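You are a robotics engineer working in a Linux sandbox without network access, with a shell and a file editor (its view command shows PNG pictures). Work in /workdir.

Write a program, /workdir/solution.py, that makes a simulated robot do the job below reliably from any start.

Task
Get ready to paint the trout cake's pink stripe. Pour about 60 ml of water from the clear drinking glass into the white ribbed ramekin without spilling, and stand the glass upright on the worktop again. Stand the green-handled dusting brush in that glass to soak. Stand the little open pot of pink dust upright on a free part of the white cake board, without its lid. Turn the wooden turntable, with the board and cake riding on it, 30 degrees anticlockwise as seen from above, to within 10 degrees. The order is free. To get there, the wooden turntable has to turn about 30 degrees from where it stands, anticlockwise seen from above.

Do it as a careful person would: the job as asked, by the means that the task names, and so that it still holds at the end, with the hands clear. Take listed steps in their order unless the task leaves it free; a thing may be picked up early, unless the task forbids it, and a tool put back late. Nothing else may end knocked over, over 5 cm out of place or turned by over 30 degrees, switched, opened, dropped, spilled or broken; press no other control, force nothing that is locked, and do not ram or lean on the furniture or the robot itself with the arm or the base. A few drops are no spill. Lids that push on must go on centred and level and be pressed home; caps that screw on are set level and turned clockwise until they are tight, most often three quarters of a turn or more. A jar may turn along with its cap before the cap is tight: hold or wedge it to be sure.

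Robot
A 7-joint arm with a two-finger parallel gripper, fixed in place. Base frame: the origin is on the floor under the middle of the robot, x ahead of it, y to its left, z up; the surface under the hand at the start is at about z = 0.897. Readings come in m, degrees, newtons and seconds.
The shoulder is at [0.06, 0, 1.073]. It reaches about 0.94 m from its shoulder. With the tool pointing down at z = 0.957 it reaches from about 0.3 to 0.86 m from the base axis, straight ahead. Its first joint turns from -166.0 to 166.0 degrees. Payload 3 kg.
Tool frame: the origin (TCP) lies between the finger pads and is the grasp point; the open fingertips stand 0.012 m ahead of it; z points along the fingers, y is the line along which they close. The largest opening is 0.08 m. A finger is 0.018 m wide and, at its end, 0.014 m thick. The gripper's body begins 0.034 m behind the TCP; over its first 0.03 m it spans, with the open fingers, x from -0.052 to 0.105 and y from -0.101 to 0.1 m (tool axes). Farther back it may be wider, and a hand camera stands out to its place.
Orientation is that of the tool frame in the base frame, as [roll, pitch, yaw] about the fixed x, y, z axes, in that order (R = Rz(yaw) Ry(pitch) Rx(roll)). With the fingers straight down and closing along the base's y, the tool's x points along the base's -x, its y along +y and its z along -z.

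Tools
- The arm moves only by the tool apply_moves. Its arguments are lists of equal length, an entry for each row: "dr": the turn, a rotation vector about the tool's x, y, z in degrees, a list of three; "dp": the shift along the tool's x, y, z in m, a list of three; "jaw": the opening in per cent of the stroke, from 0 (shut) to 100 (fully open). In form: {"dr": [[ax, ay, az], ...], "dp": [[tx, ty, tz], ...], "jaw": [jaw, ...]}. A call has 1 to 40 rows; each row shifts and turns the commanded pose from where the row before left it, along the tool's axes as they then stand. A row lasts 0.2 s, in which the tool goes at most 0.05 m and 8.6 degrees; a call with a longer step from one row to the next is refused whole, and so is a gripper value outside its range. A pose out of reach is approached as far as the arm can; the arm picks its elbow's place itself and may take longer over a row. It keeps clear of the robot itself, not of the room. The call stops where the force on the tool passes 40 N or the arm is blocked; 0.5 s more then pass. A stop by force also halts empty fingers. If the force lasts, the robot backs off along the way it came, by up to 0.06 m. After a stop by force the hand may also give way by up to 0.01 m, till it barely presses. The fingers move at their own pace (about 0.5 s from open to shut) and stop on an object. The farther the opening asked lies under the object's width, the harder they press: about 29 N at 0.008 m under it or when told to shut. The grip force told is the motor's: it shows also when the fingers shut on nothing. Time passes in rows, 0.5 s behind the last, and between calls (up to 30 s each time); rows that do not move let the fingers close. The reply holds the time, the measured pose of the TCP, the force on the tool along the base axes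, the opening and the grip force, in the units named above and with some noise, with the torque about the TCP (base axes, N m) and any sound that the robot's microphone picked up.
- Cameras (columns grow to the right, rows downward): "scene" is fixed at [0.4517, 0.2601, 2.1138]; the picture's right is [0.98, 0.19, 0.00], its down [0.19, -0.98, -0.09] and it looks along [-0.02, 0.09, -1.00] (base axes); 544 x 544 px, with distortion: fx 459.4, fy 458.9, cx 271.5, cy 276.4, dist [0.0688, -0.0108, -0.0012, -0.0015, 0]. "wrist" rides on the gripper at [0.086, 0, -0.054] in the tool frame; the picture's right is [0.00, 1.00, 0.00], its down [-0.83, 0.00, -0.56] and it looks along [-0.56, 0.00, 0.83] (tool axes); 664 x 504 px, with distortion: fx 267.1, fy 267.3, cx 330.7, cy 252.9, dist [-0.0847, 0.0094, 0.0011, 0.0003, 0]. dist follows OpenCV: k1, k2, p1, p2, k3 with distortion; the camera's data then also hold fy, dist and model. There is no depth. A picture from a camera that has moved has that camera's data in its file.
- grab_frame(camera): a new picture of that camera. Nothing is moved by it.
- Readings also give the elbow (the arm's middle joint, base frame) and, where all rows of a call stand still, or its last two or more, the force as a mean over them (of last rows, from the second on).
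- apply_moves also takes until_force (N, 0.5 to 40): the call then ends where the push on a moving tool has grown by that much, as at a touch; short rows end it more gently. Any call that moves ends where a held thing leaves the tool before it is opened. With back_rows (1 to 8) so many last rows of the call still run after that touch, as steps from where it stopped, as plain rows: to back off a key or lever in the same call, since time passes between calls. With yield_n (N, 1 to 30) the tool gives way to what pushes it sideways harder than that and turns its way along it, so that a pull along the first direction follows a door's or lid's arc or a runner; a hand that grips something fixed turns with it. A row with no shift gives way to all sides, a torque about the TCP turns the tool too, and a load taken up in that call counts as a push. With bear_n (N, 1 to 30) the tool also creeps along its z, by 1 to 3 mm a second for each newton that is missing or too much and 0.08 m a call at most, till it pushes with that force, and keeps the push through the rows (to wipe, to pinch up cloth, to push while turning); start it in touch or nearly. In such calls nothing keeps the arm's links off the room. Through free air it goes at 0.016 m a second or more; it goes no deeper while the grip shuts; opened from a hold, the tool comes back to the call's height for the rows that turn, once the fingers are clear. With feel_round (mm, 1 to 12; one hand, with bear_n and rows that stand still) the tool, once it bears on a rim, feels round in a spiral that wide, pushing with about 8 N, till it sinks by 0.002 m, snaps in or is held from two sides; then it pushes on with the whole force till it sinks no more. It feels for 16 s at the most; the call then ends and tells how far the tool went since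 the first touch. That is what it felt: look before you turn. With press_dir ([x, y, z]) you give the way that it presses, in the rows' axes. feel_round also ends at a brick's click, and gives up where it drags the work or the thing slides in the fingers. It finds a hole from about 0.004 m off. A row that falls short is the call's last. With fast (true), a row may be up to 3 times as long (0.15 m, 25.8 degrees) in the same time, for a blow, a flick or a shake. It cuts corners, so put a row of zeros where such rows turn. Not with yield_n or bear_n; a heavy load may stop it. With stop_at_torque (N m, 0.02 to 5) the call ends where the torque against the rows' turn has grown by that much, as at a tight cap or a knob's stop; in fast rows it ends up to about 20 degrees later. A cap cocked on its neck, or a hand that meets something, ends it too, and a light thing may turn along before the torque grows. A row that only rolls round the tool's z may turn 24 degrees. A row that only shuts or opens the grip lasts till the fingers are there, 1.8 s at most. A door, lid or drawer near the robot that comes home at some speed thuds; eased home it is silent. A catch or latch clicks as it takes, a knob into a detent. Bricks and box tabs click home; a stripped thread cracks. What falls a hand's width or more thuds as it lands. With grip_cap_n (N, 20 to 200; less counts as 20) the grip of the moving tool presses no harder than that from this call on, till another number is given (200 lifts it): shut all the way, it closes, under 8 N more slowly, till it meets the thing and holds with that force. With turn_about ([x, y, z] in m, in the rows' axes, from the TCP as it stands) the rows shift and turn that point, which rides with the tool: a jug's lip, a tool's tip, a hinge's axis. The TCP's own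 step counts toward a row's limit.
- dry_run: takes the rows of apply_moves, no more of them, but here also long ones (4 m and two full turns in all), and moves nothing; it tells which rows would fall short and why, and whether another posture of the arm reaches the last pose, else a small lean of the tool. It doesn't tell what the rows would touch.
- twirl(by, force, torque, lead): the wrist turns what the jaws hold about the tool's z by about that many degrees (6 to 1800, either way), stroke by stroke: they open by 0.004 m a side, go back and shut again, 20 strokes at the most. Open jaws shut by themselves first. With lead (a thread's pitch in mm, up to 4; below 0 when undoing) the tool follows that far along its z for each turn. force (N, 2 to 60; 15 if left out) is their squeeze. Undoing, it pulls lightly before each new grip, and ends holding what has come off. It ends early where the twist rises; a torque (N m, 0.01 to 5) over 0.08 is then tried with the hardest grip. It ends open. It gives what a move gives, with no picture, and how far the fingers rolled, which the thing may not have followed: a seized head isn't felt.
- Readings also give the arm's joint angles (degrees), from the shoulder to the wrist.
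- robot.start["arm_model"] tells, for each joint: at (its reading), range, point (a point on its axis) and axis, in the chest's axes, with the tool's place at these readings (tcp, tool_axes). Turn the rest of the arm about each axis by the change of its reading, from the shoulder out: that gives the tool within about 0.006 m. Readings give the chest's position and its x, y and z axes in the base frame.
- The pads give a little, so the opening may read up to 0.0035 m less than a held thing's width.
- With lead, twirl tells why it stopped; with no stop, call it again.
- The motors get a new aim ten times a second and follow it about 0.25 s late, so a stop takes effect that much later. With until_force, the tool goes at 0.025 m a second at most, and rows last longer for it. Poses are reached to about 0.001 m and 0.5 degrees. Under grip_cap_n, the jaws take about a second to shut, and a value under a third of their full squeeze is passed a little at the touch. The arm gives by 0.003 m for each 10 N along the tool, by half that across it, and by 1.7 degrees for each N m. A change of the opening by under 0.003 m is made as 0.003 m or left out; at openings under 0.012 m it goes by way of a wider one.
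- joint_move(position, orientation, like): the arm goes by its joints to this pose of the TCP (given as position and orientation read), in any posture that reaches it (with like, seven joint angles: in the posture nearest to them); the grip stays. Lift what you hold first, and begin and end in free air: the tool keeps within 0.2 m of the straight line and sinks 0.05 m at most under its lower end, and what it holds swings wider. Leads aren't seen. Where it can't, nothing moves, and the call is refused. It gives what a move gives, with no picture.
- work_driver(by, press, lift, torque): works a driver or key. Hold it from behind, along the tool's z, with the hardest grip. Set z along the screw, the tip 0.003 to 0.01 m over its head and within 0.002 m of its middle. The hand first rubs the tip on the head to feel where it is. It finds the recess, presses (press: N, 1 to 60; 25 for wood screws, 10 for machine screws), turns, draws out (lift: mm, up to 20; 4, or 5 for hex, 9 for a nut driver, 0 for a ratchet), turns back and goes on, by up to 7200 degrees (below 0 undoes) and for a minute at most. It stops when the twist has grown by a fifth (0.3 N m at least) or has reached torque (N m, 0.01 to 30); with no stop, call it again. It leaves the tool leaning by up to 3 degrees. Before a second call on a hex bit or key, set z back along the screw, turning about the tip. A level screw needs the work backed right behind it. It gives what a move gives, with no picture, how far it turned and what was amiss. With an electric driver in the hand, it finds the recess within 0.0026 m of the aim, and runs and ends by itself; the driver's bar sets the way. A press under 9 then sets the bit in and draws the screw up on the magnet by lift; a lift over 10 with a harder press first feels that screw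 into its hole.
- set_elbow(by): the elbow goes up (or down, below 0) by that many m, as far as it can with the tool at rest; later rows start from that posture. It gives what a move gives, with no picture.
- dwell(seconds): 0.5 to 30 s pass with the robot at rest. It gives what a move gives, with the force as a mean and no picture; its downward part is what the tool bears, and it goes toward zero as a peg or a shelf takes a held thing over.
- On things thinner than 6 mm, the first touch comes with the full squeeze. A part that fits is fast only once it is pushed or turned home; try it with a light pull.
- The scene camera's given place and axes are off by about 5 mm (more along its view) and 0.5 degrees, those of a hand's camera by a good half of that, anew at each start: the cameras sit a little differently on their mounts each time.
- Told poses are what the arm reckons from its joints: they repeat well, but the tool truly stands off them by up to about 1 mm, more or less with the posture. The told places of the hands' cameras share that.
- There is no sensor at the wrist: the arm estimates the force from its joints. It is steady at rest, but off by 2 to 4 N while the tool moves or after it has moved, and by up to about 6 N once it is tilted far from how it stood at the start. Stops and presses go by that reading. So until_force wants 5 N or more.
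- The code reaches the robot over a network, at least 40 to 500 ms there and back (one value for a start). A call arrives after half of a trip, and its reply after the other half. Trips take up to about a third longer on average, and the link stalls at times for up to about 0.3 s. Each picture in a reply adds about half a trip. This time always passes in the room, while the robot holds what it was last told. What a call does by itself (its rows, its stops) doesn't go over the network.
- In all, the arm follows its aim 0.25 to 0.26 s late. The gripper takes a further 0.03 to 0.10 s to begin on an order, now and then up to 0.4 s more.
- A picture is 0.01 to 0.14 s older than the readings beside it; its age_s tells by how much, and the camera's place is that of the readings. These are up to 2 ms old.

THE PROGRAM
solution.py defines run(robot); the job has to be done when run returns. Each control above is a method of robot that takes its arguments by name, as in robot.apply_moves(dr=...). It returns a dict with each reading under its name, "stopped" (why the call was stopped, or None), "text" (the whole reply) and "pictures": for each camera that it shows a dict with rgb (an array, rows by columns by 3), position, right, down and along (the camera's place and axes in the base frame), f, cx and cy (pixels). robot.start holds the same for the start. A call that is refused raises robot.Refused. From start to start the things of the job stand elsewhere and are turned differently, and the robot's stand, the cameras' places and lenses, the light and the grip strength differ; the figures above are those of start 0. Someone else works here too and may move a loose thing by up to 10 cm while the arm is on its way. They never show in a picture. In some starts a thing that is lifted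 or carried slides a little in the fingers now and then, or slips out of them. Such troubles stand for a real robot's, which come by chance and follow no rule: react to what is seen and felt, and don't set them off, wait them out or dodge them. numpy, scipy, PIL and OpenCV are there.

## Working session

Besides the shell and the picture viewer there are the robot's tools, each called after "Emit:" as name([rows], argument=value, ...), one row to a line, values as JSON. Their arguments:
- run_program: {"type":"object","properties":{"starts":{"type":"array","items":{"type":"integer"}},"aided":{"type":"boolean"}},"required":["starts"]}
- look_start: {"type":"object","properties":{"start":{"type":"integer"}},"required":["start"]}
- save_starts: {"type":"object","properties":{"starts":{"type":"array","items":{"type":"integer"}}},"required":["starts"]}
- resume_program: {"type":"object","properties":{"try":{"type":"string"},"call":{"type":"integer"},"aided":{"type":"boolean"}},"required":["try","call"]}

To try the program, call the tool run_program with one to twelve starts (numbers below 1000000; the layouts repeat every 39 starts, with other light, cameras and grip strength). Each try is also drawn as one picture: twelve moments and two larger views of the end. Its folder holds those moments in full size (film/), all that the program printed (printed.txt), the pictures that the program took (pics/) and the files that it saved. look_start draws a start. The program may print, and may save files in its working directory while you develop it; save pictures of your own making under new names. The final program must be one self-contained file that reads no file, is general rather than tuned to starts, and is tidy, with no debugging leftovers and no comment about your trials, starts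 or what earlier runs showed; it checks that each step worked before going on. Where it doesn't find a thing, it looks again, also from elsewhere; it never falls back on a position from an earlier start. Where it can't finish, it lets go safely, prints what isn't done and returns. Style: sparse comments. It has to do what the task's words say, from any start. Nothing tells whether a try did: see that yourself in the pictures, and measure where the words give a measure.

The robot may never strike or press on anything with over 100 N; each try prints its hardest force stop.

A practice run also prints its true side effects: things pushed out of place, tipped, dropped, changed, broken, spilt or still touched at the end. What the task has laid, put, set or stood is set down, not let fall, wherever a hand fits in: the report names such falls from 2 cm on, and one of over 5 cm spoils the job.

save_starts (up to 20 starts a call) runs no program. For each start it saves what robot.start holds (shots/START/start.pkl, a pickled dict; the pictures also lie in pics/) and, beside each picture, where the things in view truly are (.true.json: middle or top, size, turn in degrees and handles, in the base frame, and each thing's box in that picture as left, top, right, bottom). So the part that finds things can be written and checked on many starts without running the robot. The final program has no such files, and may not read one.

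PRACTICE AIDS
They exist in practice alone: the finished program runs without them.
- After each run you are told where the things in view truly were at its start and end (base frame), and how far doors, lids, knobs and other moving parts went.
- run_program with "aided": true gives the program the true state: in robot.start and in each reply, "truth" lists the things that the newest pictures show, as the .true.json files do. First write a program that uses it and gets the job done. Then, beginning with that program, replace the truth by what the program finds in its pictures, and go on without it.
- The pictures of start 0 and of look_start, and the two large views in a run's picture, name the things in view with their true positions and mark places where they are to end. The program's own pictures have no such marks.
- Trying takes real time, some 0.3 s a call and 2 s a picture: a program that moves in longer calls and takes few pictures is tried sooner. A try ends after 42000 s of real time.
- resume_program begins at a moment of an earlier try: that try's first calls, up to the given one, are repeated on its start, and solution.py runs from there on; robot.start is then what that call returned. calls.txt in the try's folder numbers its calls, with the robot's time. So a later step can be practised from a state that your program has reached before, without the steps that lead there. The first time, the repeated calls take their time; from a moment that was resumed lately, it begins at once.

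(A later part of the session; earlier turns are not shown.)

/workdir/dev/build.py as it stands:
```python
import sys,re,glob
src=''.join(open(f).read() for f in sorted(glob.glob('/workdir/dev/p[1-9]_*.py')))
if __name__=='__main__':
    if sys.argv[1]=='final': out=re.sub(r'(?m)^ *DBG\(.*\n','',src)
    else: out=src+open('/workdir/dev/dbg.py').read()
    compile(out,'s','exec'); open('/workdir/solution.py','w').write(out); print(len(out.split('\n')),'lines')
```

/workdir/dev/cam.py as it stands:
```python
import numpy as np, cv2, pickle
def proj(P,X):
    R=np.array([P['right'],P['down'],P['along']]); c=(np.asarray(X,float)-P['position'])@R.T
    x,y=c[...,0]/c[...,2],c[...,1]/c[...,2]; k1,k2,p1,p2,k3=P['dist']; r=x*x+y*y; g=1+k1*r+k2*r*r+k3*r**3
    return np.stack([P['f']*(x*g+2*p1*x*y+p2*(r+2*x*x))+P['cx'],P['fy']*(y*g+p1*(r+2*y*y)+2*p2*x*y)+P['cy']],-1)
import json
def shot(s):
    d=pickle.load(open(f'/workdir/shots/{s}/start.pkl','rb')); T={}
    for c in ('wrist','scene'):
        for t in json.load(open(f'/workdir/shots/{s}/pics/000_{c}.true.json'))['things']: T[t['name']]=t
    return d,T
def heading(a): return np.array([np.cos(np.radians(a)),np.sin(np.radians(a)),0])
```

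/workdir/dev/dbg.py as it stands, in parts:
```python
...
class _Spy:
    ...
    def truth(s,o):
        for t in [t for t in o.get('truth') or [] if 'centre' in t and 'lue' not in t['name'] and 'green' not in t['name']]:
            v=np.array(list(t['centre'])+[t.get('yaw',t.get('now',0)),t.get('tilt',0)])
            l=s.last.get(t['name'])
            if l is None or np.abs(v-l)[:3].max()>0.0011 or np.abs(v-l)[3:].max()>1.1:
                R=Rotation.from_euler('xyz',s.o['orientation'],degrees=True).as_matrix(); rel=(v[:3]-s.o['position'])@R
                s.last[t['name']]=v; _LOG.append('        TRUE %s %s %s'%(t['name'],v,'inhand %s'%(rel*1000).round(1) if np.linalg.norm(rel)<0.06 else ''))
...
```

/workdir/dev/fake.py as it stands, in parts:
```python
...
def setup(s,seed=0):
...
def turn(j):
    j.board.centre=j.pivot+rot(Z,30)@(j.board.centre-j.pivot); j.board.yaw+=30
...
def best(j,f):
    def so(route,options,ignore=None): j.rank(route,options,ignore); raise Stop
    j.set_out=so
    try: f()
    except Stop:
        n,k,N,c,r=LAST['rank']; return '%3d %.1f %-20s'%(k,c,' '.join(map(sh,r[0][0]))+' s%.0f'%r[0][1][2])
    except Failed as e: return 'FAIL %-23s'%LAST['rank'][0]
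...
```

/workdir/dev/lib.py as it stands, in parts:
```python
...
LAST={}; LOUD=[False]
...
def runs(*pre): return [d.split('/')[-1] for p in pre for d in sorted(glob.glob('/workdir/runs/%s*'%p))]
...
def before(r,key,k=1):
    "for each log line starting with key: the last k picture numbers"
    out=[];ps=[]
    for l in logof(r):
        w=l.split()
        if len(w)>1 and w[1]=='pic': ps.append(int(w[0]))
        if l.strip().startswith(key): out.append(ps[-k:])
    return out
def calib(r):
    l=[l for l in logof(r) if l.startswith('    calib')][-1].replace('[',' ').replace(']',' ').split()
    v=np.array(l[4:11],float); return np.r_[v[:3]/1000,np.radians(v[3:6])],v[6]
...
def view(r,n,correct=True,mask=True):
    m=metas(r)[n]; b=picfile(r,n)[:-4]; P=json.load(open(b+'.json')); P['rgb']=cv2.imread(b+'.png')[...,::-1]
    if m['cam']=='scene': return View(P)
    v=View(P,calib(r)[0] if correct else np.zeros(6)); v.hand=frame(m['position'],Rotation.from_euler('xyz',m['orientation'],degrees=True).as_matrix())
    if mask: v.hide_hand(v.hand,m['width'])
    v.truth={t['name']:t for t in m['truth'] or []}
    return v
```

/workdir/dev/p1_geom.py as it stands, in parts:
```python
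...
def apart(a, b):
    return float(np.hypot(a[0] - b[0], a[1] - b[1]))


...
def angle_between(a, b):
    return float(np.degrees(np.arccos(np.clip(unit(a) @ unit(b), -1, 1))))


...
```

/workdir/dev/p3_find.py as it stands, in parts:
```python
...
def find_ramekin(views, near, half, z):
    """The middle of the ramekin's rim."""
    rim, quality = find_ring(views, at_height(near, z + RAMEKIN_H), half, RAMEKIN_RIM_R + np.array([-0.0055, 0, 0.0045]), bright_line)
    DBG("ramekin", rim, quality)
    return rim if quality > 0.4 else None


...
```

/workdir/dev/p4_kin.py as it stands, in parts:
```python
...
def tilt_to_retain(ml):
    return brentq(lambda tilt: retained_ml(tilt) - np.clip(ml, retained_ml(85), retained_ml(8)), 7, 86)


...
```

View /tmp/a.png

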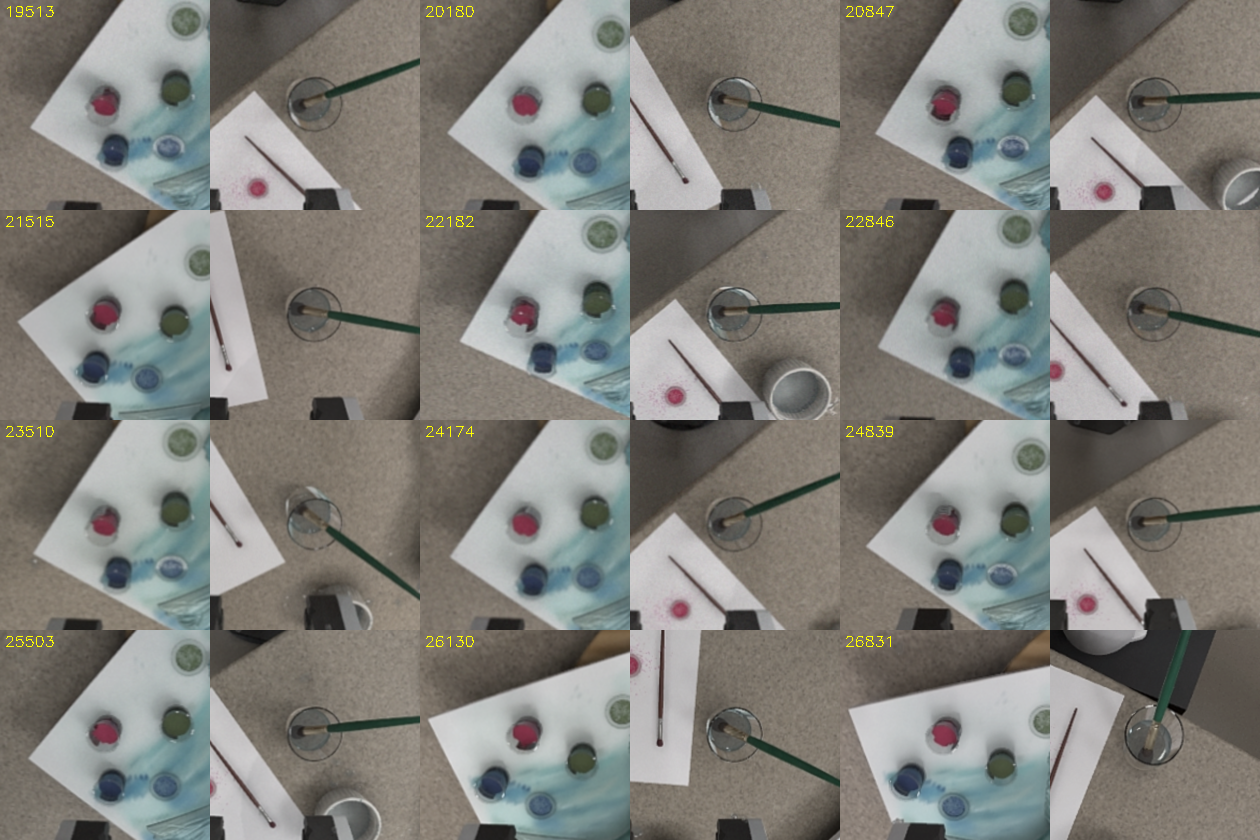

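```bash
cd /workdir/dev && cat > t_r.py <<'E'
from lib import *
ims=[]
for r in runs('016'):
    z=calib(r)[1]; o=[]
    for k,ns in enumerate(before(r,'slide',1)[::2]):
        v=view(r,ns[0]); T=np.array(v.truth['ramekin']['centre']) if 'ramekin' in v.truth else T
        find_ramekin([v],T,0.13,z); p,q=LAST['ramekin']; o.append('lean %.0f err %.1f q %.2f'%(angle_between(v.hand[:3,2],-Z),1000*apart(p,T),q))
        if k==0: ims.append(cv2.resize(np.clip(v.rgb*(0.6+0.4*v.clear[...,None]),0,255).astype(np.uint8),None,fx=.5,fy=.5,interpolation=cv2.INTER_AREA))
    print(r[9:],' | '.join(o))
cv2.imwrite('/tmp/a.png',np.vstack([np.hstack(ims[i:i+3]) for i in (0,3)])[...,::-1])
E
python3 t_r.py; cat > t_f.py <<'E'
from fake import *
for s in (27,10,7,38,5):
    o=[]
    for ml in (75,90,140):
        j=setup(s); turn(j); j.flow=(tilt_to_retain(ml),tilt_to_retain(ml-60)); o.append('%d (%.0f-%.0f) '%(ml,*j.flow)+best(j,j.pour_water))
    print(s,'|'.join(o))
E
python3 t_f.py
```

```text
1013 lean 18 err 2.4 q 0.61 | lean 14 err 1.2 q 0.73
10808 lean 18 err 0.6 q 0.68 | lean 14 err 0.8 q 0.89
2047 lean 23 err 1.8 q 0.71 | lean 23 err 1.8 q 0.79
3101 lean 18 err 1.0 q 0.72 | lean 15 err 1.0 q 0.83
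4222 lean 44 err 1.8 q 0.50 | lean 40 err 0.8 q 0.75
5333 lean 23 err 0.7 q 0.70 | lean 22 err 1.5 q 0.77
6464 lean 23 err 0.9 q 0.71 | lean 23 err 0.3 q 0.70
7575 lean 18 err 1.0 q 0.70 | lean 15 err 1.3 q 0.81
8686 lean 18 err 2.2 q 0.71 | lean 14 err 2.3 q 0.90
9797 lean 18 err 1.1 q 0.63 | lean 15 err 2.3 q 0.81
27 75 (53-77) FAIL pour_route             |90 (48-70) FAIL pour_route             |140 (27-51)  60 4.1 -65 L55 -75 52  s-26
10 75 (53-77) FAIL pour_route             |90 (48-70)  17 4.5 -90 L55 -90 52  s-21|140 (27-51) 107 3.3 -90 L45 -75 52  s-21
7 75 (53-77)   9 4.1 -90 L55 -75 40  s2  |90 (48-70)  40 3.7 -90 L55 -75 40  s2  |140 (27-51) 140 2.8 -65 L45 -75 52  s5  
38 75 (53-77) 150 2.8 -120 L35 -75 -25  s7|90 (48-70) 191 2.6 -120 L35 -75 -25  s7|140 (27-51) 193 2.7 -120 L35 -75 -25  s7
5 75 (53-77) 187 2.5 -90 L35 -75 25  s7  |90 (48-70) 274 2.3 -90 L35 -75 25  s7  |140 (27-51) 285 2.3 -90 L35 -75 25  s7  
```

View /tmp/a.png

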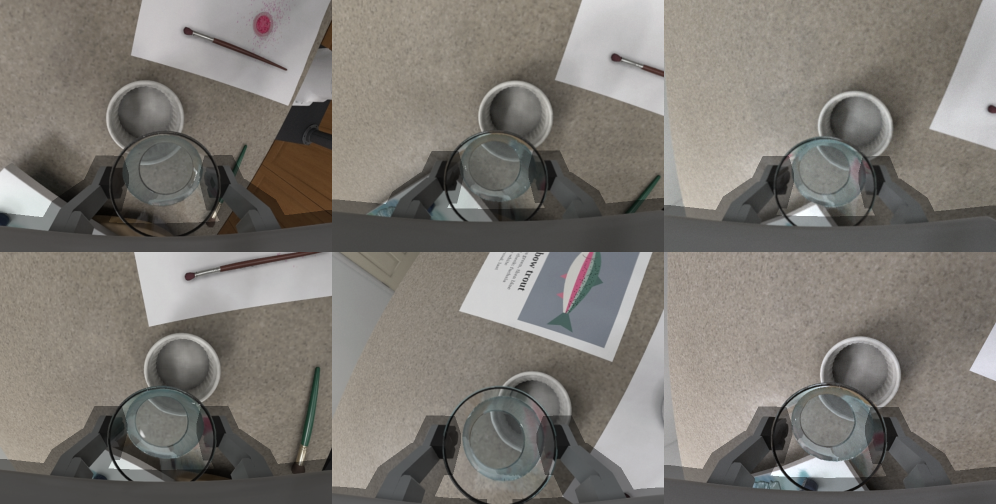

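```bash
cd /workdir/dev && wc -l p?_*.py && cat p6_job.py
```

```text
  143 p1_geom.py
  137 p2_view.py
  323 p3_find.py
  196 p4_kin.py
  206 p5_place.py
  377 p6_job.py
 1382 total
# ---------------------------------------------------------------- the job

class Job(Workplace):
    def __init__(self, robot):
        super().__init__(robot)
        self.first_yaw = self.ml_to_keep = self.glass_place = None
        self.flow = (40, 66)  # the tilts at which the water begins and ends to run; a guess until it is measured
        self.put_back, self.taken = None, set()

    def blocked(self, name, grasp):
        self.blocked_grasps.append(grasp)
        return Failed(f"the hand met something beside the {name}")

    def take(self, name, least, most, force=200):
        """Shuts the fingers on a thing and checks its width."""
        arm = self.arm
        self.put_back = (arm.aim, arm.opening)
        arm.grip(0, grip_cap_n=force)
        DBG("take", name, arm.width)
        if not least < arm.width < most:
            self.let_go()
            raise Failed(f"the fingers missed the {name}")
        self.taken.add(name)

    def carry(self, name, *poses, speed=0.09, spin=25.0):
        width = self.arm.width
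        stopped = self.arm.send(poses, speed, spin)
        if self.arm.width < 0.4 * width:
            self.things[name][:2] = self.arm.pose[:2, 3]
            self.put_back = None
            raise Failed(f"the {name} slipped out of the fingers")
        if stopped:
            raise Failed(f"the arm was stopped ({stopped})")

    def bring(self, name, target, route, options):
        """Carries a thing to where its target is in sight, planning anew until that is where the route has it."""
        for _ in range(4):
            option, expected = self.rank(route, options, name, from_here=True)[0][0], self.things[target]
            self.carry(name, *route(*option).poses["ready"])
            if self.update(target, [self.look()], expected, 0.13):
                if apart(expected, self.things[target]) < 0.012:
                    return option
            elif not self.update(target, [self.overview()], expected, 0.15):
                break
        raise Failed(f"the {target} isn't where it was")

    def lower(self, pose):
        """Goes down until the hand or its load stands firmly; returns how far above the pose that is."""
        arm = self.arm
        arm.feel(shifted(pose, 0.006 * Z), speed=0.025)
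        for _ in range(4):
            before = arm.pose[2, 3] - pose[2, 3]
            arm.feel(shifted(pose, -0.012 * Z), speed=0.005)
            height = arm.pose[2, 3] - pose[2, 3]
            if height < 0.002 or before - height < 0.0015:
                break
        DBG("lower", height)
        return height

    def let_go(self):
        self.arm.grip(self.put_back[1], grip_cap_n=200)
        self.put_back = None

    def withdraw(self):
        """Puts back what is held and takes the hand out of the way."""
        arm = self.arm
        if self.put_back:
            pose = self.put_back[0]
            if apart(arm.aim[:3, 3], pose[:3, 3]) > 0.02:
                height = max(arm.aim[2, 3] - self.z, 0.22)
                arm.move(self.lifted(arm.aim, height), self.lifted(backed(pose, 0.1), height), speed=0.08, spin=20)
            arm.move(shifted(pose, 0.03 * Z), speed=0.06)
            self.lower(pose)
            self.let_go()
        if arm.aim[2, 3] < self.z + 0.15:
            arm.move(shifted(backed(arm.aim, 0.05), 0.02 * Z), speed=0.06)
        self.rise()

    # The turntable

    def turn_table(self):
        for _ in range(3):
            self.see_board()
            if self.first_yaw is None:
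                self.first_yaw = self.board.yaw
            rest = TURN_DEGREES - wrap(self.board.yaw - self.first_yaw, 180)
            DBG("rest", rest)
            if abs(rest) < 4:
                return
            self.drag_rim(rest)
        raise Failed("the turntable doesn't follow")

    def drag_rim(self, degrees):
        """Turns the turntable with the shut fingertips on the wood that shows beside the board."""
        arm, pivot = self.arm, self.pivot
        widest = float(np.argmax(self.board.outside(pivot + circle(WOOD_GRIP_R, 360))))

        def on_rim(angle, facing, lean):
            return frame(pivot + WOOD_GRIP_R * heading(angle) + FINGERTIP * Z, tool(angle + facing, lean))

        def drag_route(offset, facing, lean):
            touch, end = (on_rim(widest + offset + turn, facing, lean) for turn in (0, degrees))
            poses = {"begin": [self.raised(touch)], "down": [shifted(touch, 0.12 * Z), shifted(touch, 0.015 * Z)],
                     "touch": [touch], "end": [shifted(touch, 0.12 * Z), shifted(end, 0.12 * Z), self.raised(end)]}
            return Route(poses, finger_points(0), abs(offset) / 30 + abs(lean) / 10)

        offset, facing, lean = self.set_out(drag_route, list(itertools.product((0, -12, 12), (0, 180, -15, 15), (0, -8, 8))))
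        poses = drag_route(offset, facing, lean).poses
        arm.opening = 0
        arm.move(*poses["down"], speed=0.12)
        touched = arm.feel(shifted(poses["touch"][0], -0.008 * Z), speed=0.005, force=6)
        height = arm.pose[2, 3] - poses["touch"][0][2, 3]
        DBG("wood", touched, height)
        if not touched or abs(height) > 0.007:
            raise Failed("the fingertips missed the turntable")
        turns = np.linspace(0, degrees, int(abs(degrees)) + 2)[1:]
        arm.move(*[shifted(on_rim(widest + offset + turn, facing, lean), height * Z) for turn in turns], bear_n=10)
        arm.move(shifted(arm.aim, 0.12 * Z), speed=0.1)
        self.board = Board(pivot + rot(Z, degrees) @ (self.board.centre - pivot), self.board.yaw + degrees)

    # The pot

    def free_spots(self):
        """Bare places on the board, well apart, each with the room around it."""
        points = self.board.world(self.board.plan.points).reshape(-1, 3)
        room = np.minimum(-self.board.outside(points), np.min(self.board.distances(points), 0))
        spots = []
        while room.max() > POT_R + 0.012 and len(spots) < 8:
            spots.append((points[room.argmax()], room.max()))
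            room[np.linalg.norm(points - spots[-1][0], axis=1) < 0.075] = 0
        DBG("spots", [(self.board.local(p)[:2], r) for p, r in spots])
        return spots

    def pot_route(self, lean, facing, spot, arrival, height):
        foot, (goal, room) = at_height(self.things["pot"], self.z), spot
        grasp = frame(foot + POT_GRIP_H * Z, tool(self.outward(foot) + facing, lean))
        goal = frame(goal + POT_GRIP_H * Z, tool(self.outward(goal) + arrival, lean))
        leave = shifted(backed(goal, 0.05), 0.02 * Z)
        poses = {"begin": [self.raised(backed(grasp, 0.2))], "look": [backed(grasp, 0.2), backed(grasp, 0.06)],
                 "grasp": [grasp], "lift": [shifted(grasp, 0.02 * Z)],
                 "carry": [self.lifted(backed(grasp, 0.03), height), self.lifted(goal, height), shifted(goal, 0.045 * Z)],
                 "goal": [goal], "leave": [leave, self.raised(leave)]}
        cost = 40 * max(0.045 - room, 0) + 5 * height + abs(lean - 20) / 100
        return Route(poses, finger_points(POT_OPENING), cost)

    def pot_is_on_board(self):
        if "pot" not in self.taken or self.board.outside(self.things["pot"]) > 0:
            return False
        near = self.things["pot"]
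        found = find_pot(self.look_twice(near, lean=25, distance=0.33), near, 0.12, self.z + BOARD_TOP)
        return found is not None and self.board.outside(found) < -POT_R

    def move_pot(self):
        arm = self.arm
        self.see_board()
        if self.pot_is_on_board():
            return
        sides = (0, 15, -30, -60, -90, -135, 180, 135, 90)
        arm.opening = POT_OPENING
        option = self.approach("pot", self.pot_route,
                               lambda: itertools.product((5, 20, 35), sides, self.free_spots(), sides, (0.125, 0.19)))
        poses = self.pot_route(*option).poses
        if arm.feel(poses["grasp"][0], speed=0.025, force=7):
            raise self.blocked("pot", poses["grasp"][0])
        self.take("pot", 2 * POT_R - 0.005, 2 * POT_R + 0.003, force=20)
        self.carry("pot", *poses["lift"], speed=0.04)
        self.carry("pot", *poses["carry"], speed=0.12)
        self.lower(poses["goal"][0])
        self.things["pot"] = arm.pose[:3, 3].copy()
        self.let_go()
        self.withdraw()
        if not self.pot_is_on_board():
            raise Failed("the pot isn't seen standing on the board")

    # The water

    def pouring_poses(self, hold, way, side, tilts, flow):
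        """Tool poses that tilt the glass about its lip, as low over the ramekin as its side allows."""
        bowl = self.things["ramekin"]
        way += self.outward(bowl)
        toward, upright = heading(way), frame(np.zeros(3), rot(Z, way + side)) @ hold
        poses = []
        for tilt in tilts:
            beyond, steep = np.interp(tilt, flow, [0.012, -0.005]), np.radians(tilt + 4)
            height = min(GLASS_H * np.cos(steep) + 0.007, (beyond + RAMEKIN_R) / np.tan(steep) + 0.007 / np.sin(steep))
            lip = bowl + beyond * toward + (height + np.interp(tilt, [0, 20], [0.01, 0])) * Z
            poses.append(carried(upright, GLASS_R * toward, lip, rot(np.cross(Z, toward), tilt)))
        return poses

    def pour_route(self, hold, way, side, flow, stand=None):
        tilted = self.pouring_poses(hold, way, side, np.linspace(0, flow[1] + 2, 6), flow)
        ready = shifted(tilted[0], -0.07 * heading(way + self.outward(self.things["ramekin"])))
        poses = {"ready": [ready], "pour": tilted + tilted[-2::-2] + [ready]}
        if stand is not None:
            leave = shifted(backed(stand, 0.05), 0.02 * Z)
            poses |= {"back": [shifted(stand, GLASS_LIFT * Z)], "leave": [stand, leave, self.raised(leave)]}
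        glass = np.vstack([circle(GLASS_R, 6), circle(GLASS_FOOT_R, 6) - GLASS_H * Z])
        lean = angle_between(hold[:3, 2], -Z)
        cost = ((lean - 35) / 20) ** 2 + (max(abs(side) - 15 - 0.7 * lean, 0) / 20) ** 2
        return Route(poses, np.vstack([finger_points(STROKE), relative(hold, glass)]), cost)

    def glass_route(self, facing, hold, way, side, flow):
        rim = self.things["glass"]
        grasp = frame(rim, rot(Z, self.outward(rim) + facing)) @ hold
        pour = self.pour_route(hold, way, side, flow, grasp)
        poses = {"begin": [self.raised(backed(grasp, 0.1))], "look": [backed(grasp, 0.085)], "grasp": [grasp],
                 "lift": [shifted(grasp, GLASS_LIFT * Z)]}
        return pour._replace(poses=poses | pour.poses)

    def glass_options(self):
        holds = []
        for lean, behind in ((15, 0.002), (25, 0.002), (35, 0.002), (45, 0.003), (55, 0.0045)):
            axes = tool(0, lean)
            depth = (PALM - 0.003 - (GLASS_R - behind) * axes[0, 2]) / -axes[2, 2]
            holds.append(frame([-behind, 0, -min(depth, 0.02)], axes))
        pours = self.rank(self.pour_route, list(itertools.product(holds, POUR_WAYS, POUR_SIDES, [self.flow])), "glass")
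        best = [option for hold in holds for option in [o for o, _ in pours if o[0] is hold][:10]]
        return [(facing, *option) for facing in (20, 0, -20, -40, -65, -90, -120, 90, 120) for option in best]

    def measure_water(self):
        """The water's depth below the rim, with the open fingers around the standing glass."""
        view, expected = self.picture(), self.things["glass"]
        rim = fit_rim(view, expected)
        if rim is None:
            raise Failed("the glass doesn't stand between the fingers")
        self.things["glass"] = at_height(rim, expected[2])
        depth = water_depth(view, rim)
        if depth is None:
            raise Failed("the water's level can't be seen")
        DBG("water", standing_ml(depth), rim - expected)
        return depth

    def pour_water(self):
        arm = self.arm
        arm.opening = STROKE
        option = self.approach("glass", self.glass_route, self.glass_options, "ramekin")
        grasp = self.glass_route(*option).poses["grasp"][0]
        if arm.feel(grasp, speed=0.025, force=7):
            raise self.blocked("glass", grasp)
        for _ in range(3):
            depth = self.measure_water()
            arm.move(*self.glass_route(*option).poses["grasp"], speed=0.02, spin=10)
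            if self.ml_to_keep is not None and standing_ml(depth) < self.ml_to_keep + POUR_SLACK_ML:
                return
            self.pour_once(option[1], depth)
        raise Failed("too little water comes out")

    def checked_hold(self, hold, depth):
        """The tool's pose in the frame of the upright glass, corrected if the glass is seen to have slid."""
        expected = self.arm.pose @ np.linalg.inv(hold)
        seen = fit_held_glass(self.picture(), expected, depth)
        return hold if np.all(difference(expected, seen) < (0.005, 2.5)) else np.linalg.inv(seen) @ self.arm.pose

    def pour_once(self, hold, depth):
        arm, ml, grasp = self.arm, standing_ml(depth), self.arm.aim
        keep = ml - POUR_ML if self.ml_to_keep is None else self.ml_to_keep
        self.flow = flow = tilt_to_retain(ml), tilt_to_retain(keep)
        if self.glass_place is None or apart(self.glass_place, self.things["glass"]) > 0.03:
            self.glass_place = self.things["glass"] + self.away_from_brush()
        home = frame(self.glass_place, grasp[:3, :3] @ hold[:3, :3].T)

        self.take("glass", 2 * GLASS_R - 0.007, 2 * GLASS_R + 0.003)
        self.carry("glass", shifted(grasp, 0.012 * Z), speed=0.03)
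        self.carry("glass", shifted(grasp, GLASS_LIFT * Z), speed=0.06)
        self.put_back, self.things["glass"] = (home @ hold, STROKE), self.glass_place.copy()
        _, way, side, *_ = self.bring("glass", "ramekin", self.pour_route,
                                      list(itertools.product([hold], POUR_WAYS, POUR_SIDES, [flow], [home @ hold])))
        ready, hold = arm.aim, self.checked_hold(hold, depth)

        # A brisk tilt and a quick return keep the water from running down the glass.
        begin = max(flow[0] - 20, 5)
        down = np.linspace(begin, flow[1], int((flow[1] - begin) / (POUR_RATE * ROW_SECONDS)) + 1)[1:]
        up = np.maximum(flow[1] - np.array([0, 0, 0, 0, 4, 11, 19, 27, 34, 39, 42]), 0)
        self.carry("glass", *self.pouring_poses(hold, way, side, [0, begin / 2, begin], flow), speed=0.06, spin=15)
        self.ml_to_keep = keep
        try:
            self.carry("glass", *self.pouring_poses(hold, way, side, [*down, *up], flow), speed=0.245, spin=42.5)
            arm.wait(2)
        finally:
            self.carry("glass", *self.pouring_poses(hold, way, side, [up[-1] / 2, 0], flow), ready, speed=0.06, spin=15)
        self.carry("glass", shifted(home @ hold, GLASS_LIFT * Z), shifted(home @ hold, 0.025 * Z))
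        self.lower(home @ hold)
        self.let_go()
        arm.wait(1)

    def away_from_brush(self):
        """A small shift that keeps the glass's foot off the brush when it is set down again."""
        if "brush" not in self.things:
            return np.zeros(3)
        brush = self.things["brush"]
        offset, way = at_height(self.things["glass"] - brush[:3], 0), heading(brush[3])
        offset -= way * np.clip(offset @ way, -BRUSH_HANDLE, BRUSH_HEAD)
        return unit(offset) * np.clip(GLASS_FOOT_R + 0.012 - np.linalg.norm(offset), 0, 0.01)

    # The brush

    def dip_route(self, hold, side):
        """Brings the bristles to the far side of the glass's bottom, with the handle close to the rim."""
        rim = self.things["glass"]
        way = self.outward(rim) + side

        def dipped(beyond, height, slant):
            tip = at_height(rim, self.z + height) + beyond * heading(way)
            return frame(tip, rot(Z, way) @ rot([0, 1, 0], 90 - slant)) @ hold

        ready = aimed(rim + 0.07 * heading(way - 90), 0.26, dipped(0, 0, 70)[:3, :3])
        down = [dipped(0, 0.075, 22), dipped(0.006, 0.04, 22), dipped(0.018, 0.012, 27)]
        leave = shifted(backed(down[-1], 0.05), 0.02 * Z)
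        poses = {"ready": [ready], "above": [dipped(0, 0.11, 22)], "down": down, "leave": [leave, self.raised(leave)]}
        return Route(poses, finger_points(BRUSH_OPENING), 0)

    def brush_route(self, hold, side):
        brush = self.things["brush"]
        grasp = frame(brush[:3] + BRUSH_HEAD * heading(brush[3]) + 0.003 * Z, rot(Z, brush[3])) @ hold
        dip = self.dip_route(hold, side)
        poses = {"begin": [self.raised(grasp)], "look": [shifted(grasp, 0.1 * Z)], "grasp": [grasp],
                 "lift": [shifted(grasp, 0.17 * Z)]}
        cost = 2 * abs(hold[2, 0] - 0.1) + 2 * (hold[0, 0] < 0) + 50 * abs(hold[0, 3] + BRUSH_GRIPS_FROM_TIP[0])
        return Route(poses | dip.poses, dip.load, cost)

    def brush_is_in_glass(self):
        if "brush" not in self.taken:
            return False
        views = self.look_twice(self.things["glass"], lean=25, distance=0.42)
        return self.update("glass", views, self.things["glass"], 0.13) and brush_stands_in(views, self.things["glass"])

    def soak_brush(self):
        arm = self.arm
        if self.brush_is_in_glass():
            return
        arm.opening = BRUSH_OPENING
        holds = [frame([-from_tip, 0, 0.004], tool(facing, lean))
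                 for from_tip in BRUSH_GRIPS_FROM_TIP for facing in (0, 180) for lean in (-10, 0, 6, 12, 20)]
        sides = range(0, 360, 20)
        option = self.approach("brush", self.brush_route, lambda: itertools.product(holds, sides), "glass")
        poses = self.brush_route(*option).poses
        grasp = poses["grasp"][0]
        arm.move(shifted(grasp, 0.05 * Z), speed=0.08)
        if abs(self.lower(grasp)) > 0.006:
            raise self.blocked("brush", grasp)
        arm.move(shifted(arm.aim, 0.0015 * Z))
        self.take("brush", 0.004, 0.013)
        self.carry("brush", shifted(grasp, 0.02 * Z), speed=0.04)
        self.carry("brush", *poses["lift"])
        option = self.bring("brush", "glass", self.dip_route, [(option[0], side) for side in sides])
        poses = self.dip_route(*option).poses
        self.carry("brush", *poses["above"])
        self.carry("brush", *poses["down"][:-1], speed=0.035)
        if arm.feel(poses["down"][-1], speed=0.015, force=7) and difference(arm.pose, poses["down"][-1])[0] > 0.009:
            raise self.blocked("brush", grasp)
        self.let_go()
        self.withdraw()
        if not self.brush_is_in_glass():
            raise Failed("the brush isn't seen standing in the glass")

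    def attempt(self, step):
        """Tries a step several times, each from a free and empty hand; returns the last trouble if none worked."""
        for _ in range(6):
            try:
                self.withdraw()
                step()
                return None
            except (Failed, self.robot.Refused, ValueError, cv2.error) as trouble:
                DBG("trouble", "a b c", step.__name__, str(trouble))
                last = trouble
        return last


def run(robot):
    job = Job(robot)
    steps = {"turn the turntable": job.turn_table, "pour the water": job.pour_water,
             "stand the pink dust on the board": job.move_pot, "stand the brush in the glass": job.soak_brush,
             "take the hand clear": job.withdraw}
    blind = job.attempt(job.survey)
    for name, step in steps.items():
        trouble = blind or job.attempt(step)
        print(f"Not done: {name} ({trouble})" if trouble else f"Done: {name}")
```

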